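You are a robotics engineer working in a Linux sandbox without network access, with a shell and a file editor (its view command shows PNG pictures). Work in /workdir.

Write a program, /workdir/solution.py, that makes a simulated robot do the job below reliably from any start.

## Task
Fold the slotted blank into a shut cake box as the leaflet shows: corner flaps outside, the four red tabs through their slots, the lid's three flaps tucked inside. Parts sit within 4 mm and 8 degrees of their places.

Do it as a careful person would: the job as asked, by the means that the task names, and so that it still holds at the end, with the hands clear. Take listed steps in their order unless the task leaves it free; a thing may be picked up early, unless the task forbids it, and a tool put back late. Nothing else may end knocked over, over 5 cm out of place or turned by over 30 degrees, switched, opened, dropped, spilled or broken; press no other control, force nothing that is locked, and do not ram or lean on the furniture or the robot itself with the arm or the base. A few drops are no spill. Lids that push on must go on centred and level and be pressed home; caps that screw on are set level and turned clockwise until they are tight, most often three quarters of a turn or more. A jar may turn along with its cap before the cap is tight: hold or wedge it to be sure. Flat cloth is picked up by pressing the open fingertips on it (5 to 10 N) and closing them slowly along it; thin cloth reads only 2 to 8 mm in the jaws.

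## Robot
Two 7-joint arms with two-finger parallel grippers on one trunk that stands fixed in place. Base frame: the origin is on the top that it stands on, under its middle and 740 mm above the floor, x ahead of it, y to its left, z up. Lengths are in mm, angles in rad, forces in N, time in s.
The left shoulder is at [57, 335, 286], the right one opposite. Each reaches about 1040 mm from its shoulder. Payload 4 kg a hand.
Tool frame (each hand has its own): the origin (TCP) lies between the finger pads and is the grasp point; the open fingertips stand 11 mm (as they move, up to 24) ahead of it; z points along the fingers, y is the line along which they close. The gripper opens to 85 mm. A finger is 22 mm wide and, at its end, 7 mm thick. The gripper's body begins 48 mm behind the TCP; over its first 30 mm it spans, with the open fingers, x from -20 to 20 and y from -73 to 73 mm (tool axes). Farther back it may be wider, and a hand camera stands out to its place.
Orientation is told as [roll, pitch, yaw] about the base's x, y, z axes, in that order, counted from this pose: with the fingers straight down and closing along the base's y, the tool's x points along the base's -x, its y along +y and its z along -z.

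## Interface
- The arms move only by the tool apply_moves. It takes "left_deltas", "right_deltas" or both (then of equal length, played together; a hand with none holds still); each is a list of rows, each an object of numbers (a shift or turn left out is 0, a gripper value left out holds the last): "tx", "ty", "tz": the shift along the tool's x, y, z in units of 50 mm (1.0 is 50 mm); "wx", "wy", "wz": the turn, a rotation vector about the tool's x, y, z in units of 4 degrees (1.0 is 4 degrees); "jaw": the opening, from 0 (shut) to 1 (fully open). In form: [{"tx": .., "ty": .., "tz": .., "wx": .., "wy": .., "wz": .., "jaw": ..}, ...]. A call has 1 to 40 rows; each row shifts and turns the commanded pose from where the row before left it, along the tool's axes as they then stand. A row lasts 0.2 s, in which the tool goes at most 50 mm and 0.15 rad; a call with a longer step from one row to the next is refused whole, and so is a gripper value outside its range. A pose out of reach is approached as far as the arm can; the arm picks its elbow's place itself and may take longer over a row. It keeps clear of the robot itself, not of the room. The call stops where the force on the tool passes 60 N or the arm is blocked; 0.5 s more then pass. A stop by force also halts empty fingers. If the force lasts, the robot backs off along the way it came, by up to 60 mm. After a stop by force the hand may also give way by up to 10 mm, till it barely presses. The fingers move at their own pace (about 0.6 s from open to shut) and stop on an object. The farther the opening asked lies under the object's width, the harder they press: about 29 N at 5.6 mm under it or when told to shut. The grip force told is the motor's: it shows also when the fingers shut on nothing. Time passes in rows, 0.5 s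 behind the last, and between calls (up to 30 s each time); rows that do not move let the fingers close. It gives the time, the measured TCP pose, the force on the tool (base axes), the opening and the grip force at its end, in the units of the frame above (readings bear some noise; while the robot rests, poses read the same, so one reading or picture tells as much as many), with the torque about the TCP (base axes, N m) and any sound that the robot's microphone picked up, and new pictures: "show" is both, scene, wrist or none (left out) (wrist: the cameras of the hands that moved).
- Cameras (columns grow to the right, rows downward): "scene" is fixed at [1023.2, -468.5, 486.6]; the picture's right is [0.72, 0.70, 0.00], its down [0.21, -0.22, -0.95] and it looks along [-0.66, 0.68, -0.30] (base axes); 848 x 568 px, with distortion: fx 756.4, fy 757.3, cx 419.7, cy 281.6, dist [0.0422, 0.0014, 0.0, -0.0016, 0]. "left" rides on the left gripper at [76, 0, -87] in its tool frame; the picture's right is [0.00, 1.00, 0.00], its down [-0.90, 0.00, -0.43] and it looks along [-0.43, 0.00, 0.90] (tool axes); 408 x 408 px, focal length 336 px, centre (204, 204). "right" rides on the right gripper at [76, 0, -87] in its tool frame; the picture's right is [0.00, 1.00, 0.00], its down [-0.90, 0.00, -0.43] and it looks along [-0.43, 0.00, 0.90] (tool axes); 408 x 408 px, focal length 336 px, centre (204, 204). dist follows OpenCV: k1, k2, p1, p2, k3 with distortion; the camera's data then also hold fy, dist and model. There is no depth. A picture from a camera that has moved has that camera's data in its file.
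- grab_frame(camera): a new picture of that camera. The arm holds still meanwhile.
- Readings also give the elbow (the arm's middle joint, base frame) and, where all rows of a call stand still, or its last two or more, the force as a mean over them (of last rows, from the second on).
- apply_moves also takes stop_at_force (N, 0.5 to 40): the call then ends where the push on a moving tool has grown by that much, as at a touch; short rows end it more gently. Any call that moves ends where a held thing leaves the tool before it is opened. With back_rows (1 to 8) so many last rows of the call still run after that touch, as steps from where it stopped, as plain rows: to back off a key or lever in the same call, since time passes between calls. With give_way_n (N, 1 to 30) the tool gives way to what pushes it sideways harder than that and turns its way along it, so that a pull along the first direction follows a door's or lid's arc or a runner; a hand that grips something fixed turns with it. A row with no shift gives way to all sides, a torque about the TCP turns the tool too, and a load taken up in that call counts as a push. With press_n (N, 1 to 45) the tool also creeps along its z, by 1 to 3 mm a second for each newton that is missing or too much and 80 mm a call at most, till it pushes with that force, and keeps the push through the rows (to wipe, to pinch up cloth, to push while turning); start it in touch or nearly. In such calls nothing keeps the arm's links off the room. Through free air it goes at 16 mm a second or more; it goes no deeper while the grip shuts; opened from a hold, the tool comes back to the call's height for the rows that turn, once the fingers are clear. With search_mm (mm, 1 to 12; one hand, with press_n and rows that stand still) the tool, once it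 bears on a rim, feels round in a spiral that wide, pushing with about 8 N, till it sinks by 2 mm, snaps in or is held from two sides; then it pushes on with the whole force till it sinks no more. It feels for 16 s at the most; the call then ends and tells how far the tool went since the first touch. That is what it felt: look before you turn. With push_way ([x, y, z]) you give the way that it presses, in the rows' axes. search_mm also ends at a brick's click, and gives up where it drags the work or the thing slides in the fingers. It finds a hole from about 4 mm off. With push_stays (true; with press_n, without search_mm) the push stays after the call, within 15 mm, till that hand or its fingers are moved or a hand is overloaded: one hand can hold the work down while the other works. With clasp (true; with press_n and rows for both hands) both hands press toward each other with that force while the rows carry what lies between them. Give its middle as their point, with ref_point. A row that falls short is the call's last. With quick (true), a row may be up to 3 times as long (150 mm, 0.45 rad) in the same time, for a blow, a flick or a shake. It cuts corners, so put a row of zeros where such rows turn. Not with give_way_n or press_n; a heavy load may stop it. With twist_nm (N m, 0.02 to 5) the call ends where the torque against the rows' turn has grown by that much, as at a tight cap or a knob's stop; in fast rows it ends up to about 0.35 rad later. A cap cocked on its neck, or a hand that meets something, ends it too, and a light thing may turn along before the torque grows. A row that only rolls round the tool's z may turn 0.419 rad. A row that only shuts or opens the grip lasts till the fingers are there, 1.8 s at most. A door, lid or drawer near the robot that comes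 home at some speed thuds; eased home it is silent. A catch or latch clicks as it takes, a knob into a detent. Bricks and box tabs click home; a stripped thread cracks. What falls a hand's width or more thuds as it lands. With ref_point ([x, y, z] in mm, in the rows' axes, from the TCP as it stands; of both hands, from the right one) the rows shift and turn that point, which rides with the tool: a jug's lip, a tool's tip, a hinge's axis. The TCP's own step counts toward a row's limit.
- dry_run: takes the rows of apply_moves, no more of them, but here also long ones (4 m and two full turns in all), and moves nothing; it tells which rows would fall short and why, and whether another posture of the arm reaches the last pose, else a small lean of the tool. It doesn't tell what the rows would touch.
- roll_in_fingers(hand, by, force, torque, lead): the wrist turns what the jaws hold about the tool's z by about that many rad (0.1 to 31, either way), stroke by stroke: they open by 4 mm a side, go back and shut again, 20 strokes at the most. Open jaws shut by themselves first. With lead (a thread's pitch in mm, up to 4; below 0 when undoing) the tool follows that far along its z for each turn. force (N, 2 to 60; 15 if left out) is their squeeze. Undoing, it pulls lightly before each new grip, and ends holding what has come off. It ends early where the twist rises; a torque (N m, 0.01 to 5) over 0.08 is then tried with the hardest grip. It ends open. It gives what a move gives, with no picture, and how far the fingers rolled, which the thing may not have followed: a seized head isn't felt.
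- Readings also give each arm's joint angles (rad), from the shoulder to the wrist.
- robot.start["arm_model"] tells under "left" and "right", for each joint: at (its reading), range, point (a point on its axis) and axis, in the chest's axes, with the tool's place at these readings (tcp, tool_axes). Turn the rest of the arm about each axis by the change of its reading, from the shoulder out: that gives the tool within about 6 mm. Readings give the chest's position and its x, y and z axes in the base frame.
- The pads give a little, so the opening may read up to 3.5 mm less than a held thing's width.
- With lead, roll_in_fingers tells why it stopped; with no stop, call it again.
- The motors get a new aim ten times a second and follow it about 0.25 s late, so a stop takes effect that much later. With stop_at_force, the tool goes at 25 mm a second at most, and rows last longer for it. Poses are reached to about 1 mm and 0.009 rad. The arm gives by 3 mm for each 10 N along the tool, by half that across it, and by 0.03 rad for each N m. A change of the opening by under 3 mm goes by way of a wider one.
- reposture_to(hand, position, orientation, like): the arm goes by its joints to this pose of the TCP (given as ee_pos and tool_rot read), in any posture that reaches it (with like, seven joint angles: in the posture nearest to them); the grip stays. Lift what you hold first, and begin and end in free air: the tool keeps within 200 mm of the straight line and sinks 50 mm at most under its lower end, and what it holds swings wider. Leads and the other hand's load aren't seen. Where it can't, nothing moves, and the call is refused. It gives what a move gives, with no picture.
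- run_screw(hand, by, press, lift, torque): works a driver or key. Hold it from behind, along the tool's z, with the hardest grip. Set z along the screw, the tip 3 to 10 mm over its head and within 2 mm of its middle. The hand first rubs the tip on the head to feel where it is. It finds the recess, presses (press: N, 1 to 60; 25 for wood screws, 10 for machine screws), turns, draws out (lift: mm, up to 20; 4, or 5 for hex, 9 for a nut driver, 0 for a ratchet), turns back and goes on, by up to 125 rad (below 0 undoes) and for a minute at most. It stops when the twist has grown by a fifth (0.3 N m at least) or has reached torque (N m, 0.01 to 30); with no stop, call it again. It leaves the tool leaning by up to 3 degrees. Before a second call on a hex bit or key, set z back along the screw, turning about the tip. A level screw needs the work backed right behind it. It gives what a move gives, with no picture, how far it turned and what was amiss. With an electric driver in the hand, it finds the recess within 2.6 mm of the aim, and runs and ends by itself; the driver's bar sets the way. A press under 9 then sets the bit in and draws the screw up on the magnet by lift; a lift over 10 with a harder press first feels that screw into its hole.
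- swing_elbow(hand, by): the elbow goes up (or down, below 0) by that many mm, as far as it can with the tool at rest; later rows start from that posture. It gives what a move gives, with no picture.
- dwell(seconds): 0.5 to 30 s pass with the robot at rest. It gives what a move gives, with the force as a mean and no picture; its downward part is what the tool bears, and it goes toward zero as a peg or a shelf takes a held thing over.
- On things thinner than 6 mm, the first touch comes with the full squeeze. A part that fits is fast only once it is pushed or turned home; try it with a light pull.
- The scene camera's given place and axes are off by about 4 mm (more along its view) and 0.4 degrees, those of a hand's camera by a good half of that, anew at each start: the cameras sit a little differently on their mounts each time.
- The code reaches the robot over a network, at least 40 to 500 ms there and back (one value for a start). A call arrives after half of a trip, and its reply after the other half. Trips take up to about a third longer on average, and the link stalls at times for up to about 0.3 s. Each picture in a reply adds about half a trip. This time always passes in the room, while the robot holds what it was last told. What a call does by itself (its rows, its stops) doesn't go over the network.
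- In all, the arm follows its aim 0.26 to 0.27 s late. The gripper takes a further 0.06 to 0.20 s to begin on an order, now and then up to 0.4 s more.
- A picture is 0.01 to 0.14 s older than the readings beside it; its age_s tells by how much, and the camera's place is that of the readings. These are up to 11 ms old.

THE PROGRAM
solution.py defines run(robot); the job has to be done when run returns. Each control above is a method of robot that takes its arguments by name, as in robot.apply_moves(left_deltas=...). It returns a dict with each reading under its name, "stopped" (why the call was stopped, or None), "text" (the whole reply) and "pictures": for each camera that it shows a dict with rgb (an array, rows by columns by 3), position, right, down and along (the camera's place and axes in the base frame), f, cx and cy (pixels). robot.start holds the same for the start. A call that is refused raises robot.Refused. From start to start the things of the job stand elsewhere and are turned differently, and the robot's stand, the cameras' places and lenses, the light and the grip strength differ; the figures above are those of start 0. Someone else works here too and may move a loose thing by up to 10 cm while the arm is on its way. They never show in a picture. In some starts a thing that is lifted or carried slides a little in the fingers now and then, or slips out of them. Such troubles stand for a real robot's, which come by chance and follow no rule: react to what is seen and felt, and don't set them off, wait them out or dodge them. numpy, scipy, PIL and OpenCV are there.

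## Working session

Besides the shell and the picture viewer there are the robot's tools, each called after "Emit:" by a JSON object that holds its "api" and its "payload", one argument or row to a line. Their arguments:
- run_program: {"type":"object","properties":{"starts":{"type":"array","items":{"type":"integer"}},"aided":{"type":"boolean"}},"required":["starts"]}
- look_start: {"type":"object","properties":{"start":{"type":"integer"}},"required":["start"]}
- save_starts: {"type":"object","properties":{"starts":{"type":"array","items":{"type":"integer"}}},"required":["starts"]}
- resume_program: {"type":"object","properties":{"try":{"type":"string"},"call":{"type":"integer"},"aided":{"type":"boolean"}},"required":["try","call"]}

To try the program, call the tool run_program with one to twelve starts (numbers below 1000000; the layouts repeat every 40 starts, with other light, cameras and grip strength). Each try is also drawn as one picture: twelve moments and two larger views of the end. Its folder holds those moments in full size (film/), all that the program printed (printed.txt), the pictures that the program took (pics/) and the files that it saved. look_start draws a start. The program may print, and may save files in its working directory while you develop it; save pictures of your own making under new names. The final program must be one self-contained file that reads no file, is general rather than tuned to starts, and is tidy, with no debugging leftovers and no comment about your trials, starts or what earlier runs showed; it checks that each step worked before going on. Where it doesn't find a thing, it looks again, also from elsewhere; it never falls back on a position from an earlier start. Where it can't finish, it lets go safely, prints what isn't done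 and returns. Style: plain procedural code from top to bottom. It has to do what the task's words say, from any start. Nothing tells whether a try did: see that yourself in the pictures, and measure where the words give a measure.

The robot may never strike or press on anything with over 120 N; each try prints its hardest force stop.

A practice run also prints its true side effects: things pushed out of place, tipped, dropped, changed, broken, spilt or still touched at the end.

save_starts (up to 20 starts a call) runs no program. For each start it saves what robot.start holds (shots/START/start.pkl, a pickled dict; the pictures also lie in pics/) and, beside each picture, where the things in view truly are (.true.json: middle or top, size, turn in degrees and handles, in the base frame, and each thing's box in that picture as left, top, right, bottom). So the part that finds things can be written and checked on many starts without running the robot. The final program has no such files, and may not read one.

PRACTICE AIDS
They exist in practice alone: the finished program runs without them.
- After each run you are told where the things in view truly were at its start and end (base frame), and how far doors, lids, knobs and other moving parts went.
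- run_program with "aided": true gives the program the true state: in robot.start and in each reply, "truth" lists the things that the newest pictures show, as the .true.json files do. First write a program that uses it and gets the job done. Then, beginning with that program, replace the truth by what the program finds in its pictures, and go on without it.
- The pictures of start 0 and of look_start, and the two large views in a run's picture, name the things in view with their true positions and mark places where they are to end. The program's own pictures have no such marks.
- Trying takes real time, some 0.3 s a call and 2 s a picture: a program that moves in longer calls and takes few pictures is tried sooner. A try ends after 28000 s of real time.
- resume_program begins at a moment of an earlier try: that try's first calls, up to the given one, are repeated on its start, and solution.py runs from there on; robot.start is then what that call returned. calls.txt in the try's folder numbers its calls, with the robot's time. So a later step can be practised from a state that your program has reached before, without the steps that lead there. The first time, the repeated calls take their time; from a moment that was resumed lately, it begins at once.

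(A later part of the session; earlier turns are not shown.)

```bash
cd /workdir/src; cat d_move.py e_ways.py
```

```text
# ---------------------------------------------------------------- moving

FAST, STEADY, SLOW = 45.0, 12.0, 4.0
JOINT_REACH = np.array([650, 750, 550, 550, 250, 330, 120])
DICE = np.random.default_rng(0)
BOX = {'place': None, 'shape': dict(FLAT), 'pushed home': {}, 'time': 0}


def take_readings(reply):
    BOX['time'] = reply['time']
    for hand in HANDS:
        axes = Rotation.from_euler('xyz', reply[f'{hand}_tool_rot']).as_matrix() @ TOOL_DOWN
        ARM[hand].update(measured=pose(reply[f'{hand}_ee_pos'], axes), joints=np.array(reply[f'{hand}_joint angles']),
                         elbow=np.array(reply[f'{hand}_elbow']), force=np.array(reply[f'{hand}_wrist_force']),
                         gap=reply[f'{hand}_opening'])
    return reply


def standing_balls(hand):
    return arm_balls(hand, ARM[hand]['measured'], ARM[hand]['elbow'], ARM[hand]['opening'])


def play(robot, hand, path, **options):
    """Runs a path of (tool pose, opening, mm a row) steps and returns the robot's last reply."""
    arm, rows = ARM[hand], []
    for goal, opening, pace in path:
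        for tool in between(arm['tool'], goal, pace, min(0.14, pace / 90)):
            step = np.linalg.inv(arm['tool']) @ tool
            values = np.r_[step[:3, 3] / 50, Rotation.from_matrix(step[:3, :3]).as_rotvec(degrees=True) / 4]
            rows.append(dict(zip(('tx', 'ty', 'tz', 'wx', 'wy', 'wz'), values.tolist())))
            if opening != arm['opening']:
                rows[-1]['jaw'] = opening / FULLY_OPEN
            arm.update(tool=tool, opening=opening)
    for first in range(0, len(rows), 40):
        reply = take_readings(robot.apply_moves(**{f'{hand}_deltas': rows[first:first + 40]}, **options))
        note_heard(reply)
        if reply['stopped'] or 'out of reach' in reply['text']:
            arm.update(tool=arm['measured'], opening=arm['gap'])
            ROOM['in doubt'] = bool(reply['stopped'])
            raise RuntimeError(f"the {hand} hand was stopped: {reply['stopped'] or 'out of reach'}")
    return reply


def settle(robot, hand):
    """Lets a hand in the air come to rest and returns its picture. Takes over its pose if it is astray."""
    arm = ARM[hand]
    reply = play(robot, hand, [(arm['tool'], arm['opening'], SLOW)] * 2, show='wrist')
    distance, angle = apart(arm['tool'], arm['measured'])
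    if distance > 2.2 or angle > 0.015:
        note('resync', (arm['measured'] - arm['tool'])[:3, 3].round(1), '%.3f' % angle)
        arm['tool'] = arm['measured']
    return reply['pictures'][hand]


def trace(hand, joints, start, path, other=None, room=None):
    """Follows a path as the arm would. Returns the least room on the way, and the last joint angles."""
    tools, postures = [start], [joints]
    for goal, _, _ in path:
        for tool in between(tools[-1], goal, 22, 0.09):
            joints = joint_step(hand, joint_step(hand, joints, tool), tool)
            if np.abs(joints - postures[-1]).max() > 0.6 or joint_room(joints) < -0.5:
                return -1, joints
            tools.append(tool)
            postures.append(joints)
    postures = np.array(postures)
    balls = arm_balls(hand, *arm_at(hand, postures), max(step[1] for step in path))
    rooms = np.minimum(joint_room(postures), air_room(room or hand, balls))
    if other is not None:
        rooms = np.minimum(rooms, (gap_between(balls, other) - 2) / 20)
    return rooms.min(), joints


def posture_gaps(hand, postures, dots):
    """The gap, less a margin, that each posture leaves to the room, to the robot itself and to the card."""
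    balls = arm_balls(hand, *arm_at(hand, postures), ARM[hand]['opening'])
    own = np.linalg.norm(balls[:, :15, None] - balls[:, None, -3:], axis=-1) - RADII[:15, None] - RADII[-1]
    card = dots.query(balls)[0] - RADII
    return np.minimum.reduce([25 * air_room('fixed', balls, True), gap_between(balls, standing_balls(OTHER[hand])) - 12,
                              own.min((1, 2)), card.min(1) - 14, (balls[..., 2] - RADII).min(1) - 14])


def joint_distance(a, b):
    return np.linalg.norm((b - a) * JOINT_REACH, axis=-1)


def clear_part(hand, a, b, ends, dots, margin):
    """How far the joints can go straight from a toward b. Less of a gap will do near a route's tight ends."""
    steps = np.linspace(a, b, int(joint_distance(a, b) / 20) + 2)
    wanted = np.min([np.maximum(gap - 11 + joint_distance(steps, end) / 8, min(gap, 0) - 1) for end, gap in ends], 0)
    blocked = posture_gaps(hand, steps, dots) < np.minimum(wanted, margin)
    return steps[max(0, np.argmax(blocked) - 2)] if blocked.any() else b


def centred(hand, route, dots):
    """A tight route in short steps, each nudged to the middle of its gap."""
    route = route[:1] + [step for a, b in zip(route, route[1:]) for step in np.linspace(a, b, int(joint_distance(a, b) / 130) + 2)[1:]]
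    for index in list(range(1, len(route) - 1)) * 15:
        postures = route[index] + DICE.normal(0, np.linspace(0, 15, 60)[:, None], (60, 7)) / JOINT_REACH
        kinks = joint_distance(postures, (route[index - 1] + route[index + 1]) / 2)
        route[index] = postures[np.argmax(posture_gaps(hand, postures, dots).clip(None, 22) - kinks ** 2 / 500
                                          + 50 * joint_room(postures).clip(None, 0))]
    return route


def find_route(hand, start, goal, roomy):
    """Postures that lead clear of everything from one to another, or None. Random trees grow from both ends."""
    dots = cKDTree([-999 * Z] if BOX['place'] is None else moved(on_table(BOX['place']), card_dots(BOX['shape'])))
    ends = list(zip((start, goal), posture_gaps(hand, np.array([start, goal]), dots)))
    trees, spot = ([[start]], [[goal]]), goal
    for attempt in range(1500):
        margin = max(-10, 9 - attempt // 40)
        for tree in trees[::-1 if attempt % 2 else 1]:
            branch = tree[np.argmin(joint_distance(np.array([branch[-1] for branch in tree]), spot))]
            wanted, spot = spot, clear_part(hand, branch[-1], spot, ends, dots, margin)
            tree.append(branch + [spot])
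        if spot is wanted:
            break
        if attempt % 3:
            spot = spot + DICE.normal(0, 150, 7) / JOINT_REACH
        else:
            spot = start + DICE.random() * (goal - start) + DICE.normal(0, min(1.2, 0.3 + attempt / 200), 7)
        spot = spot.clip(JOINT_LOW + JOINT_SPARE, JOINT_HIGH - JOINT_SPARE)
    else:
        return None
    route = trees[0][-1] + trees[1][-1][-2::-1]
    for attempt in range(80):
        index = 1 + attempt % max(1, len(route) - 2)
        if len(route) > 2:
            before, corner, after = route[index - 1:index + 2]
            nearer = corner + DICE.random(7) * (before + DICE.random() * (after - before) - corner)
            if clear_part(hand, before, after, ends, dots, margin) is after:
                del route[index]
            elif all(clear_part(hand, end, nearer, ends, dots, margin) is nearer for end in (before, after)):
                route[index] = nearer
    return centred(hand, route, dots) if roomy or margin < 3 else route


def legs_between(hand, a, b):
    """Postures from a to b, close enough for the tool to go nearly straight from each to the next."""
    for count in itertools.count(1):
        tcps = arm_at(hand, np.linspace(a, b, 8 * count + 1))[0][:, :3, 3]
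        legs = [tcps[8 * leg:8 * leg + 9] for leg in range(count)]
        if all(np.linalg.norm(leg - np.linspace(leg[0], leg[-1], 9), axis=1).max() < 140
               and leg[[0, -1], 2].min() - leg[:, 2].min() < 30 for leg in legs):
            return list(np.linspace(a, b, count + 1)[1:])


def reposture(robot, hand, tool, joints):
    """Goes straight by the joints to a pose. Returns whether the robot took the order."""
    arm, angles = ARM[hand], Rotation.from_matrix(tool[:3, :3] @ TOOL_DOWN).as_euler('xyz')
    try:
        reply = take_readings(robot.reposture_to(hand=hand, position=tool[:3, 3].tolist(), orientation=angles.tolist(),
                                                 like=joints.tolist()))
    except robot.Refused:
        note('REFUSED', hand, arm['joints'].round(2), joints.round(2), ARM[OTHER[hand]]['joints'].round(2))
        return False
    arm['tool'] = tool if apart(tool, arm['measured'])[0] < 5 else arm['measured']
    note_leg(hand, joints, reply)
    if reply['stopped']:
        ROOM['in doubt'] = True
        raise RuntimeError(f"the {hand} arm was stopped: {reply['stopped']}")
    return True


def try_travel(robot, hand, tool, opening):
    """Takes a hand through the air to a pose, in the usual posture. Returns whether there was a way."""
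    arm, goal = ARM[hand], usual_posture(hand, tool)[0]
    if opening != arm['opening']:
        play(robot, hand, [(arm['tool'], opening, SLOW)])
    refused = False
    for _ in range(4):
        if apart(arm['tool'], tool)[0] < 5 and np.abs(arm['joints'] - goal).max() < 0.25:
            break
        route = find_route(hand, arm['joints'], goal, refused)
        if route is None:
            return False
        postures = [joints for a, b in zip(route, route[1:]) for joints in legs_between(hand, a, b)]
        note_route(hand, route, postures)
        for joints, step in zip(postures, [*arm_at(hand, np.array(postures))[0][:-1], tool]):
            refused = not reposture(robot, hand, step, joints)
            if refused or np.abs(arm['joints'] - joints).max() > 0.25:
                break
    return apart(arm['tool'], tool)[0] < 5


def travel(robot, hand, tool, opening):
    if not try_travel(robot, hand, tool, opening):
        raise RuntimeError(f'no clear way for the {hand} arm')


def park(robot, hand):
    travel(robot, hand, ARM[hand]['parking'], ARM[hand]['opening'])


def park_both(robot):
    for hand in sorted(HANDS, key=lambda hand: apart(ARM[hand]['tool'], ARM[OTHER[hand]]['parking'])[0]):
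        park(robot, hand)
# ---------------------------------------------------------------- ways to touch the card
#
# A way is one manner of doing a stroke, in the blank's frame: its path from a pose in the air,
# and its score. A job lists the ways for the hand that works and for the hand that holds.

FLOOR_PUSH, ROOF_PUSH, RIM_PUSH, DRAG_PUSH, HOME_PUSH = 22, 16, 12, 12, 8


def make_way(path, leave, keys, shapes, touched, cost, press=None):
    """Scores a path by how clear its key steps stay of the card, which then has these shapes."""
    tools = np.array([path[index][0] for index in keys])
    others = [name for name in PANELS if name not in touched]
    gap = min(min(gap_to_dots(tool, path[index][1], shape_dots(shape, others)),
                  gap_to_dots(tool, path[index][1], shape_dots(shape, touched), False))
              for index, tool, shape in zip(keys, tools, shapes))
    opening = max(step[1] for step in path)
    over_table = (hand_balls(tools, opening)[:, 4:, 2] - HAND_BALLS[4:, 3]).min()
    return {'path': path, 'leave': leave, 'keys': np.array([path[0][0], *tools]), 'opening': opening,
            'room': min((gap - 2.5) / 4, (over_table - 2) / 6), 'cost': cost, 'press': press}


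KNOWN_DOTS = {}


def shape_dots(shape, names):
    key = (tuple(shape.values()), tuple(names))
    if key not in KNOWN_DOTS:
        if len(KNOWN_DOTS) > 400:
            KNOWN_DOTS.clear()
        KNOWN_DOTS[key] = card_dots(shape, names)
    return KNOWN_DOTS[key]


def entry(tool, opening):
    """The steps that bring the fingers to a pose along their own line, from the air."""
    return [(drawn_back(tool, 100), opening, FAST), (drawn_back(tool, 22), opening, FAST), (tool, opening, 7.0)]


def leaning(out, along, back, aside, flip):
    """Tool axes with a finger's narrow side toward a crease, the wrist leaning back from it and aside."""
    back, aside = np.radians([back, aside])
    up = (Z * np.cos(back) + out * np.sin(back)) * np.cos(aside) + along * np.sin(aside)
    return axes_from(-up, flip * (out * np.cos(back) - Z * np.sin(back)))


def pushing(axes, lead, frame, at, length, depth, squeeze):
    """The shut hand against a panel's outer face, its tip this far past the panel's free edge."""
    along, out, inner, start = frame[:3].T
    up, corners = -axes[:, 2], finger_corners(axes)
    edge = start + at * along + length * out - inner
    if up @ inner > 0:
        tip = edge - depth * up - (11 - squeeze) * lead
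    else:
        aside = up @ along
        tip = edge - depth * (aside * along + np.sqrt(1 - aside ** 2) * out) - 11 * lead
        tip -= inner * (((tip + corners - edge) @ inner).max() - squeeze)
    return tool_at(tip + up * max(0, 0.5 - (tip + corners)[:, 2].min()) / up[2], axes)


def fold_arc(shape, panel, axes, lead, at, length, goal, depths, squeeze):
    """Tool poses that carry a panel from where it is to a goal angle, with the angle at each."""
    first = shape[panel]
    angles = np.linspace(first, goal, int(abs(goal - first) / 6) + 2)
    return angles, [pushing(axes, lead, panel_frames({**shape, panel: angle})[panel], at, length,
                            np.interp(angle, [45, 85], depths), np.interp(angle, [25, 50, goal - 15, goal], squeeze))
                    for angle in angles]


def lifting(angles, arc, lead, pace):
    """The steps that bring the fingers against a panel's edge, let them bite, and follow an arc."""
    path = entry(pose(-9 * unit(lead * [1, 1, 0])) @ arc[0], 0) + [(arc[0], 0, 2.0)] * 3
    return path + [(tool, 0, pace * np.interp(angle, [25, 50], [0.4, 1])) for angle, tool in zip(angles[1:], arc[1:])]


def fold_ways(shape, panel, spots, length, goal, rest, depths, backs, asides=(-32, -16, 0, 16, 32),
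              squeeze=(2, 0, 0, 0), touched=(), linger=12, strokes=1, press=None):
    """Ways to fold a panel that lies on the table over to a goal angle and let it spring back to rest."""
    along, out = panel_frames({**shape, panel: 0})[panel][:3, :2].T
    ways = []
    for at, back, aside, flip in itertools.product(spots, backs, asides, (1, -1)):
        axes = leaning(out, along, back, aside, flip)
        lead = -flip * axes[:, 0]
        angles, arc = fold_arc(shape, panel, axes, lead, at, length, goal, depths, squeeze)
        path = lifting(angles, arc, lead, np.clip(length / 8, 2, 8)) + [(arc[-1], 0, SLOW)] * linger
        home = [tool for angle, tool in zip(angles, arc) if angle > rest - 14][::-2][1:] or [arc[-1]]
        path += ([(tool, 0, STEADY) for tool in home + home[::-1]] + [(arc[-1], 0, SLOW)] * (1 + linger)) * (strokes - 1)
        away = pose(-5 * lead) @ home[-1]
        leave = [(tool, 0, STEADY) for tool in home] + [(away, 0, STEADY)] * 2 + [(drawn_back(away, 100), 0, FAST)]
        keys = np.linspace(0, len(arc) - 1, 5).astype(int)
        ways.append(make_way(path, leave, keys + 5, [{**shape, panel: angles[key]} for key in keys], [panel, *touched],
                             0.004 * (abs(back - backs[0]) + abs(aside) / 2), press))
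        note_way(ways, at, back, aside, flip)
    return ways


def tab_ways(shape, corner):
    """Ways to wipe a tab over on to its corner flap with a level sweep of the fingertips."""
    tab, flap, end = f'{corner} tab', f'{corner} corner flap', corner.split()[0]
    root = moved(panel_frames(shape)[tab], [[19.8, 0, 0]])[0]
    out, ways = np.sign(root[0]) * X, []
    for back, aside, flip in itertools.product((0, -10), (-32, -16, 0, 16, 32), (1, -1)):
        axes = leaning(out, Y, back, aside, flip)
        corners = finger_corners(axes)
        lowest = corners[np.argmin(corners[:, 2] + 0.01 * corners @ out)]
        shift = np.array([(corners @ out).min() * out[0], lowest[1] * min(1, abs(aside) / 30), lowest[2]])
        sweep = [(reach, root[2] + rise) for reach, rise in ((17, -0.5), (10, -0.5), (6, 1.5), (0, 3.5), (-6, 2.5))]
        tools = [tool_at(root * [1, 1, 0] + reach * out + height * Z - shift, axes) for reach, height in sweep + [(-12, 4), (-1, 24)]]
        path = entry(tools[0], 0) + [(tool, 0, 3.0) for tool in tools[1:-1]]
        leave = [(tools[-1], 0, 7.0), (drawn_back(tools[-1], 90), 0, FAST)]
        ways.append(make_way(path, leave, [2, 7], [shape] * 2, [tab, flap, f'{end} wall'], 0.004 * (abs(back) + abs(aside) / 2)))
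        note_way(ways, back, aside, flip)
    return ways


def wrap_ways(shape, side):
    """Ways to stand the front wall up and roll its corner flap round with the jaws astride the corner."""
    sign, flap, opening = SIDES[side], f'front {side} corner flap', 30
    touched = ['front wall', flap, f'front {side} tab', f'{side} wall']
    upright, ways = {**shape, 'front wall': 90}, []
    for back, aside, flip in itertools.product((0, 10, 20), (0, 12, 24, 34), (1, -1)):
        axes = leaning(-Y, sign * X, back, aside, flip)
        angles, arc = fold_arc(shape, 'front wall', axes, -flip * axes[:, 0], 51 * sign, 66, 90, (7, 16), (2, 0, 0, 0))
        path = lifting(angles, arc, Y, 8.0)
        raised = len(path) - 1
        for roll in (0, 0, 10, 20, 30, 38, 44, 49, 53, 53):
            rolled = turn(Z, roll * sign) @ axes
            corners = finger_corners(rolled, opening).reshape(2, 4, 3)
            on_wall, on_flap = corners if rolled[0, 1] * sign < 0 else corners[::-1]
            anchor = np.array([51 * sign, -61, 50]) - on_wall[np.argmax(on_wall @ [0.001 * sign, 1, 0.0005])]
            anchor[0] += sign * max(0, 68.5 - ((anchor + on_flap)[:, 0] * sign).min()) * (roll > 30)
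            path.append((tool_at(anchor, rolled, opening), opening, 4.0))
        wrapped = len(path) - 1
        away = pose([14 * sign, -14, 0]) @ path[-1][0]
        leave = [(away, opening, STEADY), (drawn_back(away, 90), opening, FAST)]
        ways.append(make_way(path, leave, [5, (5 + raised) // 2, raised + 1, wrapped],
                             [shape, {**shape, 'front wall': angles[(len(angles) - 1) // 2]}, upright, {**upright, flap: 90}],
                             touched, 0.004 * (abs(back) + abs(aside - 18) / 2), -HOME_PUSH * sign * X))
        note_way(ways, back, aside, flip)
    return ways


def face_arc(axes, frames, spots):
    """Tool poses that keep the tip's leading corner on these spots of a turning panel's outer face."""
    corners = finger_corners(axes)
    reach = corners @ frames[0][:3, 2]
    leading = corners[reach > reach.max() - 0.1].mean(0)
    return [tool_at(moved(frame, [[*spot, -1]])[0] - leading - frame[:3, 2] * ((corners - leading) @ frame[:3, 2]).max(), axes)
            for frame, spot in zip(frames, spots)]


def flap_ways(shape, corner):
    """Ways to push the corner flap of a standing wall home with a fingertip."""
    flap, (end, side), ways = f'{corner} corner flap', corner.split(), []
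    shapes = [{**shape, flap: angle} for angle in np.linspace(min(shape[flap], 80), 98, 8)]
    frames, out = [panel_frames(step)[flap] for step in shapes], SIDES[side] * X
    for back, aside, flip in itertools.product((25, 15, 35), (-32, -16, 0, 16, 32), (1, -1)):
        arc = face_arc(leaning(out, Y, back, aside, flip), frames, [(30, 24)] * len(frames))
        path = entry(pose(-9 * frames[0][:3, 2]) @ arc[0], 0) + [(tool, 0, 3.0) for tool in arc]
        away = pose(12 * out) @ arc[-1]
        ways.append(make_way(path, [(away, 0, STEADY), (drawn_back(away, 100), 0, FAST)], [2, 3, 9],
                             [shape, shapes[0], {**shape, flap: 90}], [flap, f'{corner} tab', f'{end} wall', f'{side} wall'],
                             0.004 * (abs(back - 25) + abs(aside) / 2), -HOME_PUSH * out))
        note_way(ways, back, aside, flip)
    return ways


def tipping_ways(shape):
    """Ways to tip the tray over on to its back wall with a fingertip, which then stays to hold it down."""
    shapes = [{**shape, 'tipped': angle, 'back wall': angle} for angle in np.linspace(shape['tipped'], 90, 19)]
    frames, keys, ways = [panel_frames(step)['front wall'] for step in shapes], [0, 6, 12, 18], []
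    for at, back, aside, flip in itertools.product((-35, 35), (20, 10, 32), (-32, -16, 0, 16, 32), (1, -1)):
        arc = face_arc(leaning(-Y, X, back, aside, flip), frames, [(at, 50)] * len(frames))
        inward = frames[0][:3, 2]
        path = entry(pose(-8 * inward) @ arc[0], 0) + [(pose(inward) @ arc[0], 0, 2.5)] * 3
        path += [(tool, 0, 7.0) for tool in arc[1:]] + [(pose(-3 * Z) @ arc[-1], 0, 2.0)]
        leave = [(pose(12 * Z) @ arc[-1], 0, SLOW), (drawn_back(arc[-1], 100), 0, FAST)]
        ways.append(make_way(path, leave, np.add(keys, 5), [shapes[key] for key in keys], ['front wall'],
                             0.004 * (abs(back - 20) + abs(aside) / 2), -ROOF_PUSH * Z))
        note_way(ways, at, back, aside, flip)
    return ways


def lid_ways(shape):
    """Ways to stroke the standing lid shut. The path ends where the other hand has to make room."""
    shapes = [{**shape, 'lid': angle} for angle in np.r_[np.linspace(min(shape['lid'], 60), 72, 9), 77, 81, 85, 88, 91, 93]]
    frames, keys, ways = [panel_frames(step)['lid'] for step in shapes], [0, 4, 11], []
    for at, back, aside, flip in itertools.product((0, -25, 25), (25, 15, 35), (-32, -16, 0, 16, 32), (1, -1)):
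        arc = face_arc(leaning(Y, X, back, aside, flip), frames, [(at, 100)] * len(frames))
        path = entry(pose(12 * Y) @ arc[0], 0) + [(tool, 0, 7.0) for tool in arc[:9]] + [(tool, 0, 3.0) for tool in arc[9:12]]
        leave = [(tool, 0, 3.0) for tool in arc[12:] + arc[-1:] * 3]
        leave += [(pose(8 * Z) @ arc[-1], 0, SLOW), (drawn_back(arc[-1], 100), 0, FAST)]
        ways.append(make_way(path, leave, np.add(keys, 3), [shapes[key] for key in keys], ['lid', 'tuck flap'],
                             0.004 * (abs(back - 25) + abs(aside) / 2 + abs(at))))
        note_way(ways, at, back, aside, flip)
    return ways


def rim_ways(shape):
    """Ways to hold the tray down by its front wall's rim, leaning away from the lid."""
    ways = []
    for at, back, aside, flip in itertools.product((-38, 38), (20, 13, 28), (-24, -12, 0, 12, 24), (1, -1)):
        axes = leaning(-Y, X, back, aside, flip)
        tool = tool_at(np.array([at, -54.5 - finger_corners(axes)[:, 1].max(), 63 + 7 * np.sin(np.radians(abs(aside)))]), axes)
        path = entry(pose(7 * Z) @ tool, 0) + [(tool, 0, 3.0)]
        ways.append(make_way(path, [(pose(14 * Z) @ tool, 0, 7.0), path[0]], [0, 1, 3], [shape, shape, {**shape, 'lid': 84}], ['front wall', 'lid', 'tuck flap'],
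                             0.004 * (abs(back - 20) + abs(aside)), -RIM_PUSH * Z))
        note_way(ways, at, back, aside, flip)
    return ways


PRESS_AXES = [turn(Z, toward) @ turn(Y, lean) @ turn(Z, roll) @ TOOL_DOWN
              for lean in (0, 18, 36) for toward in range(0, 360, 45) for roll in range(0, 360, 90) if lean or toward < 90]
DRAG_AXES = [turn(Z, toward) @ turn(Y, lean) @ turn(Z, roll) @ TOOL_DOWN
             for lean in (0, 24) for toward in range(0, 360, 90) for roll in (0, 180) if lean or not roll]


def press_ways(shapes, panel, spots, cost=0.0, force=FLOOR_PUSH, choices=PRESS_AXES):
    """Ways to hold the blank down by pressing the shut fingertips on these spots of a level panel."""
    others = np.vstack([shape_dots(shape, [name for name in PANELS if name != panel]) for shape in shapes])
    others = np.unique(others[others[:, 2] > spots[0][2] + 2].round(), axis=0)
    ways = []
    for axes in choices:
        corners = finger_corners(axes)
        lowest = corners[corners[:, 2] < corners[:, 2].min() + 0.1].mean(0)
        tools = np.array([tool_at(spot - lowest - 4 * Z, axes) for spot in spots])
        for tool, gap in zip(tools, gap_to_dots(tools, 0, np.vstack([others, -999 * Z]))):
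            path = entry(pose(6 * Z) @ tool, 0) + [(tool, 0, 3.0)]
            ways.append({'path': path, 'leave': [(pose(14 * Z) @ tool, 0, 7.0), path[0]], 'keys': np.array([path[0][0], tool]),
                         'opening': 0, 'room': (gap - 4) / 6, 'cost': cost + 0.2 * np.arccos(-axes[2, 2]), 'press': -force * Z})
            note_way(ways, panel, (tool[:3, 3] + 24 * axes[:, 2]).round(), axes[:, 2].round(1))
    return ways


def pinch_ways(shape, panel, spots, leans, motion=None):
    """Ways to pinch a standing panel and to go on through some (place, shape) steps with it."""
    ways, opening, motion = [], 26, motion or [((0, 0, 0), shape)]
    height, angle, cost = (66.3, 90, 0) if panel.endswith('wall') else (60, 96, 0.4)
    frames = [panel_frames({**step, panel: angle})[panel] for _, step in motion]
    touched = [panel] + [f'{end} {panel[:-5]} corner flap' for end in ('front', 'back') if panel.endswith('wall')]
    keys = sorted({0, len(motion) // 2, len(motion) - 1})
    for at, lean, flip in itertools.product(spots, leans, (1, -1)):
        axes = turn(Z, lean) @ axes_from(-Y, flip * X) * [1, np.linalg.det(frames[0]), 1]
        grip = tool_at(np.array([at, height - min(24, 40 * np.cos(np.radians(lean))), 0]), axes)
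        steps = [(frames[key] @ grip, opening, SLOW) for key in [0] + keys]
        way = make_way(steps, [], range(1, len(steps)), [motion[key][1] for key in keys], touched,
                       cost + 0.17 * max(np.arccos(-tool[2, 2]) for tool, _, _ in steps))
        tools = [on_table(place) @ frame @ grip for (place, _), frame in zip(motion, frames)]
        way['path'] = entry(tools[0], opening) + [(tools[0], 0, SLOW)] * 2 + [(tool, 0, 9.0) for tool in tools[1:]]
        way['leave'] = [(tools[-1], opening, SLOW)] * 2 + entry(tools[-1], opening)[1::-1]
        way['keys'] = np.array([way['path'][0][0]] + [way['leave'][-1][0]] * (len(keys) > 1) + [tools[key] for key in keys])
        ways.append(way)
        note_way(ways, panel, at, lean, flip)
    return ways


def straddle_ways(shape):
    """Ways to take the tipped tray from above, with the jaws across its front wall."""
    ways = []
    for at, lean, flip in itertools.product((-35, 35), (0, -18, 18, -34, 34), (1, -1)):
        tool = tool_at(np.array([at, 94, 102]), turn(Y, lean) @ axes_from(-Z, flip * X), 67)
        path = entry(tool, FULLY_OPEN)
        ways.append(make_way(path + [(tool, 64, SLOW)] * 2, [(tool, FULLY_OPEN, SLOW)] * 2 + path[1::-1], [3], [shape],
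                             ['front wall', 'base'], 0.003 * abs(lean)))
        note_way(ways, 'straddle', at, lean, flip)
    return ways
```

```bash
cd /workdir/src; cat f_jobs.py g_plan.py
```

```text
# ---------------------------------------------------------------- the jobs

BASE_SPOTS = [(x, y, 2) for x in (-32, 0, 32) for y in (-38, 0, 38)]
BACK_SPOTS = [(x, 100, 2) for x in (-40, 0, 40)]
LID_SPOTS = [(x, y, 2) for x in (-38, 0, 38) for y in (190, 226)]
ROOF_SPOTS = [(x, 88, 124) for x in (-45, 0, 45)]
BASE_RESTS = [(x, y, 0) for x in (-50, 50) for y in (-45, 45)]
BACK_RESTS = [(x, y, 0) for x in (-60, 60) for y in (45, 120)]
LID_RESTS = BACK_RESTS + [(x, 240, 0) for x in (-60, 60)]


def blend(shape, other, share):
    return {name: angle + share * (other[name] - angle) for name, angle in shape.items()}


def make_job(shape, changes, work, hold, rests, shift=(0, 0, 0)):
    """A job with its usable ways, the card's shape after it, and the gaps between its two hands."""
    after = {**shape, **changes}
    work, hold = ([way for way in ways if way['room'] > 0] for ways in (work, hold))
    dots = [moved(on_table(np.multiply(share, shift)), card_dots(blend(shape, after, share))) for share in (0, 0.3, 0.6, 1)]
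    job = {'work': work, 'hold': hold, 'changes': changes, 'after': after, 'shift': shift, 'rests': np.array(rests, float),
           'dots': thinned(np.vstack(dots), 25)}
    if work and hold:
        holding = np.array([hand_balls(way['keys'][-1], way['path'][-1][1]) for way in hold], 'f4')
        job['pairs'] = np.array([(np.min([gap_between(holding, hand_balls(tool, way['opening']).astype('f4'))
                                          for tool in way['keys']], 0) - 4) / 20 for way in work])
    return job


def swept(shape, panel, goal):
    return [{**shape, panel: angle} for angle in np.linspace(shape[panel], goal, 5)]


def side_wall_job(shape, wall):
    work = fold_ways(shape, wall, (-38, 0, 38), 66.3, 166, 92, (9, 11), (0, 10, 20, -10), linger=12 + 25 * (shape[wall] > 70))
    shapes = swept(shape, wall, 166)
    hold = press_ways(shapes, 'base', BASE_SPOTS) + press_ways(shapes, 'back wall', BACK_SPOTS, 0.15)
    return make_job(shape, {wall: 92}, work, hold, BASE_RESTS + [(0, 100, 0)])


def tab_job(shape, tab):
    end, side, _ = tab.split()
    rests = BASE_RESTS + [(85 * SIDES[side], -80 if end == 'front' else 80, 0)]
    return make_job(shape, {tab: 83}, tab_ways(shape, f'{end} {side}'), press_ways([shape], 'base', BASE_SPOTS), rests)


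def loosen_flap_job(shape, flap):
    touched = [flap.replace('corner flap', 'tab'), 'back wall']
    work = [way for spot, backs, asides in ((43, (0, -8, 6), (-16, 0)), (41, (0, -8, 6), (16,)), (43, (0, -8), (-32,)), (39, (0, -8), (32,)))
            for way in fold_ways(shape, flap, (spot,), 30, 100, 52, (6, 8), backs, asides, touched=touched, linger=4)]
    return make_job(shape, {flap: 52}, work, press_ways([shape], 'base', BASE_SPOTS), BASE_RESTS + BACK_RESTS)


def front_corner_job(shape, flap):
    side = flap.split()[1]
    if shape['front wall'] > 80 and max(shape[flap], shape['lid']) > 40:
        return push_home_job(shape, flap)
    hold = press_ways(swept(shape, 'front wall', 90), 'base', BASE_SPOTS)
    return make_job(shape, {'front wall': 90, flap: 90}, wrap_ways(shape, side), hold, BASE_RESTS)


def push_home_job(shape, flap):
    work = flap_ways(shape, flap.removesuffix(' corner flap'))
    if shape['tipped']:
        return make_job(shape, {flap: 90}, work, press_ways([shape], 'front wall', ROOF_SPOTS, 0, ROOF_PUSH), BACK_RESTS)
    hold = rim_ways(shape) if shape['lid'] > 60 else press_ways([shape], 'base', BASE_SPOTS)
    return make_job(shape, {flap: 90}, work, hold, BASE_RESTS)


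def back_corner_job(shape, flap):
    """The tray is tipped on to its back wall, so that the table holds that wall square.
    That is only done where a hand can take the tipped tray away again."""
    side, tipped = flap.split()[1], {**shape, 'tipped': 90, 'back wall': 90}
    if shape['back wall'] > 80 and not shape['tipped']:
        return push_home_job(shape, flap)
    work = fold_ways({**tipped, flap: min(shape[flap], 75)}, flap, (36,), 30, 90, 100, (10, 12), (32, 24, 42),
                     squeeze=(0, 0, 0, 4), touched=[f'back {side} tab', f'{side} wall', 'back wall'], linger=1,
                     press=-HOME_PUSH * SIDES[side] * X)
    if shape['tipped'] == 90:
        return make_job(shape, {flap: 90}, work, press_ways([shape], 'front wall', ROOF_SPOTS, 0, ROOF_PUSH), BACK_RESTS)
    rests = LID_RESTS + [(0, -10, 0)]
    first = make_job(shape, {}, tipping_ways(shape), press_ways([tipped], 'lid', LID_SPOTS), rests)
    return {**make_job(shape, {'tipped': 90, 'back wall': 90, flap: 90}, work, first['work'], rests),
            'first': first, 'exits': [way for way in carry_ways(tipped) if way['turns']]}


def lid_flap_job(shape, flap):
    if flap == 'tuck flap':
        work = fold_ways(shape, flap, (-35, 0, 35), 19, 164, 92, (5, 5), (0, -8))
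    else:
        work = fold_ways(shape, flap, (62,), 60, 164, 92, (9, 14), (0, 10, 20, -10), strokes=2)
    shapes = swept(shape, flap, 166)
    hold = press_ways(shapes, 'lid', LID_SPOTS) + press_ways(shapes, 'front wall', ROOF_SPOTS, 0.2, ROOF_PUSH)
    return make_job(shape, {flap: 86 if flap == 'tuck flap' else 94}, work, hold, LID_RESTS)


def set_down_job(shape, manner):
    """The tray goes back on to its base. Meanwhile its back crease may swing round and slide toward the lid."""
    swing, slide = manner
    motion = [((*((61 + share * slide) * Y - turn(Z, share * swing) @ (61 * Y))[:2], share * swing), {**shape, 'tipped': 90 * (1 - share)})
              for share in np.linspace(0, 1, 13)]
    hold = [way for side in SIDES for way in pinch_ways(shape, f'{side} wall', (-15, 0, 15, 25), (15, 25, 35, 45), motion)]
    rests = np.vstack([moved(on_table(motion[-1][0]), BASE_RESTS), BACK_RESTS])
    return make_job(shape, {'tipped': 0}, [], hold, rests, motion[-1][0])


def lid_job(shape, _):
    """The holding fingertip also guides the tuck flap in past the rim, and then makes room."""
    changes = {'lid': 90, **{name: 90 for name in PANELS if 'corner' in name}}
    return {**make_job(shape, changes, lid_ways(shape), rim_ways(shape), BASE_RESTS), 'holder leaves first': True}


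def next_step(shape, tired=()):
    """The first step of the leaflet that isn't done: what makes its jobs, and the parts that are left."""
    def under(names, angle):
        return [name for name in names if shape[name] < angle]

    front, back = ([f'{end} {side} corner flap' for side in SIDES] for end in ('front', 'back'))
    walls_down, lid_down = shape['back wall'] < 80, shape['tipped'] or shape['back wall'] < 80
    steps = [(side_wall_job, under([f'{side} wall' for side in SIDES], 87) * (shape['front wall'] < 80)),
             (tab_job, under([flap.replace('corner flap', 'tab') for flap in front + back if shape[flap] < 25], 68)),
             (loosen_flap_job, under(back, 40) * walls_down),
             (front_corner_job, under(front, 78) * (shape['tipped'] in (0, 90))),
             (back_corner_job, under(back, 78) or back * (shape['tipped'] not in (0, 90))),
             (push_home_job, tired),
             (lid_flap_job, (under(['left dust flap', 'right dust flap'], 91) + under(['tuck flap'], 80)) * bool(lid_down)),
             (set_down_job, list(itertools.product((0, -35, 35), (0, 80))) * bool(shape['tipped'])),
             (lid_job, under(['lid'], 85))]
    return next(((make, parts) for make, parts in steps if parts), (None, []))
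# ---------------------------------------------------------------- planning

def way_rooms(hand, ways, grounds):
    """The room that each way leaves this arm with the blank at each pose, and where its wrist is then."""
    tools = grounds[:, None, None] @ np.array([way['keys'] for way in ways])
    joints, elbows = usual_posture(hand, tools)
    rooms = joint_room(joints).min(-1)
    rooms[np.ptp(joints[..., 4] + joints[..., 6], axis=-1) > 3.5] = -1
    bearing = np.array([way['press'] is not None and way['press'][2] < 0 for way in ways])
    rooms[bearing & (room_map('table', tools[:, :, -1, :3] @ [0, 0, 24, 1]) < 8)] = -1
    usable = rooms > 0
    balls = arm_balls(hand, tools[usable], elbows[usable], max(way['opening'] for way in ways))
    rooms[usable] = np.minimum(rooms[usable], air_room(hand, balls).min(-1))
    return np.minimum(rooms, [way['room'] for way in ways]), tools[:, :, -1, :3, 3] - WRIST_TO_TCP * tools[:, :, -1, :3, 2]


def worth(rooms):
    return np.where(rooms > 0, np.sqrt(np.clip(rooms, 0, 1)) + 0.5, -1)


def score_tables(job, grounds):
    """For each pose of the blank, scores by working hand, working way and holding way."""
    work, hold = job['work'], job['hold']
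    costs = np.array([way['cost'] for way in work] or [0])[:, None] + ([way['cost'] for way in hold] or [0])
    works = {hand: way_rooms(hand, work, grounds) for hand in HANDS if work}
    holds = {hand: way_rooms(hand, hold, grounds) for hand in HANDS if hold}
    firsts = 'first' in job and score_tables(job['first'], grounds)
    cards = card_room(job['dots'], job['rests'], grounds)
    if 'exits' in job:
        cards = np.minimum(cards, 2 * np.max([way_rooms(hand, job['exits'], grounds)[0] for hand in HANDS], (0, 2)))
    for index, card in enumerate(cards):
        tables = []
        for worker in HANDS:
            rooms = np.full(costs.shape, card)
            if work:
                rooms = np.minimum(rooms, works[worker][0][index][:, None])
            if hold:
                rooms = np.minimum(rooms, holds[OTHER[worker]][0][index])
            if work and hold:
                spread = works[worker][1][index][:, None] - holds[OTHER[worker]][1][index]
                uncrossed = (-SIDES[worker] * spread[..., 1] + 0.4 * np.abs(spread[..., 0]) - 60) / 80
                rooms = np.minimum.reduce([rooms, job['pairs'], uncrossed])
            tables.append(worth(rooms) - costs)
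        yield np.minimum(tables, next(firsts).max(2)[::-1, None] if firsts else np.inf)


def place_scores(job, places):
    """The best score that a job can have with the blank at each of these places."""
    grounds = on_table(places)
    scores = np.full(len(places), -1.0)
    usable = np.flatnonzero(card_room(job['dots'], job['rests'], grounds) > 0) if job['work'] or job['hold'] else []
    for first in range(0, len(usable), 40):
        chunk = usable[first:first + 40]
        scores[chunk] = [table.max() for table in score_tables(job, grounds[chunk])]
    return scores


def placed(path, ground):
    return [(ground @ tool, opening, pace) for tool, opening, pace in path]


def try_way(hand, way, ground, other=None):
    """Follows a way in and out. Returns the arm's balls where it bears on the card, or None."""
    path, leave = placed(way['path'], ground), placed(way.get('carry', []) + way['leave'], ground)
    room, joints = trace(hand, usual_posture(hand, path[0][0])[0], path[0][0], path[1:], other)
    if room <= 0 or trace(hand, joints, path[-1][0], leave, other)[0] <= 0:
        return None
    return arm_balls(hand, path[-1][0], forward(hand, joints)[1], path[-1][1])


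def plan_job(job, place, whim=0.0, only=None):
    """The best choice of hands and ways that survives being followed, or None. A whim varies the choice."""
    if not job['work'] and not job['hold']:
        return None
    ground = on_table(place)
    scores = next(score_tables(job, ground[None]))
    scores += (scores > 0) * whim * (DICE.random((2, scores.shape[1], 1)) + DICE.random((2, 1, scores.shape[2])))
    if only:
        scores, scores[only] = np.full(scores.shape, -1.0), scores[only]
    for _ in range(25):
        hand, work, hold = np.unravel_index(np.argmax(scores), scores.shape)
        if scores[hand, work, hold] <= 0:
            break
        worker = HANDS[hand]
        working, holding = (ways[index] if ways else None for ways, index in ((job['work'], work), (job['hold'], hold)))
        held = holding and try_way(OTHER[worker], holding, ground)
        first = 'first' in job and held is not None and plan_job(job['first'], place, whim, (1 - hand, hold))
        if holding and held is None or first is None:
            scores[hand, :, hold] = -1
        elif working and try_way(worker, working, ground, held) is None:
            scores[hand, work] -= 0.05 if try_way(worker, working, ground) is not None else 2
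            scores[hand, :, hold] -= 0.05
            scores[hand, work, hold] = -1
        else:
            return {'worker': worker, 'work': working, 'hold': holding, 'steady': first and first['hold'],
                    'score': scores[hand, work, hold]}
    return None


# ---------------------------------------------------------------- choosing a better place for the blank

PLACE_STEP = np.array([25.0, 25.0, 15.0])
NEW_GRIP = 40.0


def carry_ways(shape):
    """Ways to pinch the blank, which can turn it too, and ways to drag it under a fingertip."""
    pinches, drags = straddle_ways(shape) if shape['tipped'] == 90 else [], []
    for side in SIDES:
        if shape[f'{side} wall'] > 78:
            pinches += pinch_ways(shape, f'{side} wall', (-20, 15), (25, 42) if shape['tipped'] else (-36, -18, 0, 18, 36))
        if shape[f'{side} dust flap'] > 78 and shape['tipped'] == 90:
            pinches += pinch_ways(shape, f'{side} dust flap', (62,), (-30, -10, 10))
    if shape['back wall'] == shape['tipped']:
        drags += press_ways([shape], 'lid', [(0, 160, 2), (0, 225, 2)], 0.3, DRAG_PUSH, DRAG_AXES)
    if not shape['tipped']:
        drags += press_ways([shape], 'base', [(0, -35, 2), (0, 35, 2)], 0.2, DRAG_PUSH, DRAG_AXES)
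    return [{**way, 'turns': ways is pinches} for ways in (pinches, drags) for way in ways if way['room'] > 0]


def carry_costs(tolls, turns, start):
    """The least cost of bringing the blank from the start to each place, by grip, and with the hands off."""
    held, loose = np.full(tolls.shape, np.inf, 'f4'), np.full(tolls.shape[1:], np.inf, 'f4')
    loose[start] = 0
    while True:
        near = ndimage.minimum_filter(held, (1, 3, 3, 1), mode='nearest')
        near[turns] = ndimage.minimum_filter(near[turns], (1, 1, 1, 3), mode='nearest')
        better = np.minimum(near, loose + NEW_GRIP) + tolls
        if not (better < held).any():
            return held, loose
        held, loose = better, np.minimum(loose, better.min(0))


def carry_legs(held, loose, turns, start, goal):
    """The cheapest grips, each with its cells, that lead from the start to the goal."""
    legs, cell = [], goal
    while cell != start:
        grip, cells = int(np.argmin(held[(slice(None), *cell)])), [cell]
        while True:
            steps = itertools.product((0, -1, 1), (0, -1, 1), (0, -1, 1) if turns[grip] else (0,))
            around = [tuple(np.clip(np.add(cell, step), 0, np.array(loose.shape) - 1)) for step in steps]
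            before = min(around, key=lambda near: held[grip][near])
            if loose[cell] + NEW_GRIP <= held[grip][before]:
                break
            cell = before
            cells.insert(0, cell)
        legs.insert(0, (grip, cells))
    return legs


def place_values(stages, places):
    """How much of the coming work can be done, and how easily, with the blank at each place."""
    values, going, weight = np.zeros(len(places)), np.ones(len(places), bool), 1.0
    for jobs in stages:
        scores = np.array([place_scores(job, places[going]) for job in jobs])
        values[going] += weight * (np.clip(scores, 0, 1.2) ** 2).sum(0) + 6 * (weight == 1) * scores.max(0).clip(0, 1.1) ** 2
        going[going], weight = (scores > 0.6).all(0), 0.8
        if not going.any():
            break
    return values


def carrying(way, places):
    """A way to take hold, extended to move the blank through some places, in the frame of the first."""
    shifts = np.linalg.inv(on_table(places[0])) @ on_table(places)
    tool, opening, _ = way['path'][-1]
    path = [(shift @ tool, opening, STEADY if way['turns'] else 7.0) for shift in shifts[1:]]
    return {**way, 'carry': path + [path[-1]] * 2, 'leave': placed(way['leave'], shifts[-1])}


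def plan_carry(shape, place, stages, shunned):
    """Grips that take the blank to a good place for the coming work: a list of (hand, way, places)."""
    low, high = np.minimum(-1, (np.array([10, -330]) - place[:2]) // 25), np.maximum(1, (np.array([430, 330]) - place[:2]) // 25)
    places = place + PLACE_STEP * np.moveaxis(np.mgrid[low[0]:high[0] + 1, low[1]:high[1] + 1, -12:13], 0, -1)
    start, dots = (int(-low[0]), int(-low[1]), 12), card_dots(shape)[::3]
    rests = np.array([(x, y, 0.0) for x in (-30, 30) for y in ((70, 135) if shape['tipped'] else (-20, 100))])
    card = card_room(dots, rests, on_table(places))
    card[(card <= 0) & (card > card[start] - 0.1)] = 0.01
    ways = carry_ways(shape)
    grips = list(itertools.product(HANDS, ways))
    turns = np.array([way['turns'] for _, way in grips])
    rooms = np.full((len(grips), *card.shape), -1.0, 'f4')
    cells = np.argwhere(card > 0) if turns.any() else np.argwhere((card > 0) & (places[..., 2] == place[2]))
    for chunk in np.array_split(cells, len(cells) // 300 + 1):
        chunk = tuple(chunk.T)
        rooms[(slice(None), *chunk)] = np.hstack([way_rooms(hand, ways, on_table(places[chunk]))[0] for hand in HANDS]).T
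    rooms = np.minimum(rooms, card)
    costs = np.array([way['cost'] + (0.3 if way['turns'] else 1.0) for _, way in grips])[:, None, None, None]
    tolls = np.where(rooms > 0, costs + 0.4 / rooms.clip(0.03, 1), np.inf).astype('f4')
    held, loose = carry_costs(tolls, turns, start)
    tried = np.any([np.abs((on_table(places) - on_table(spot)) @ [100, 0, 0, 1]).max(-1) < 12 for spot in shunned], 0)
    values, cells = np.zeros(card.shape), DICE.permutation(np.argwhere(np.isfinite(loose) & ~tried))
    for first in range(0, len(cells), 500):
        chunk = tuple(cells[first:first + 500].T)
        clear = gap_to_stand(moved(on_table(places[chunk]), dots)).min(-1)
        values[chunk] = place_values(stages, places[chunk]) * np.interp(clear, [-40, 40], [0.8, 1])
        if values.max() > 7.5:
            break
    for _ in range(12):
        gains = np.where(values > 0, values - loose / NEW_GRIP, -np.inf)
        goal = np.unravel_index(np.argmax(gains), gains.shape)
        if not np.isfinite(gains[goal]):
            break
        if not any(plan_job(job, places[goal]) for job in stages[0]):
            values[goal] = 0
            continue
        legs = []
        for grip, cells in carry_legs(held, loose, turns, start, goal):
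            (hand, way), track = grips[grip], places[tuple(np.transpose(cells))]
            track[1:-1] = (track[:-2] + track[1:-1] + track[2:]) / 3
            if try_way(hand, carrying(way, track), on_table(track[0])) is None:
                tolls[grip] = np.inf
                held, loose = carry_costs(tolls, turns, start)
                break
            legs.append((hand, way, track))
        else:
            return legs
    raise RuntimeError('no place for the next fold can be reached')
```

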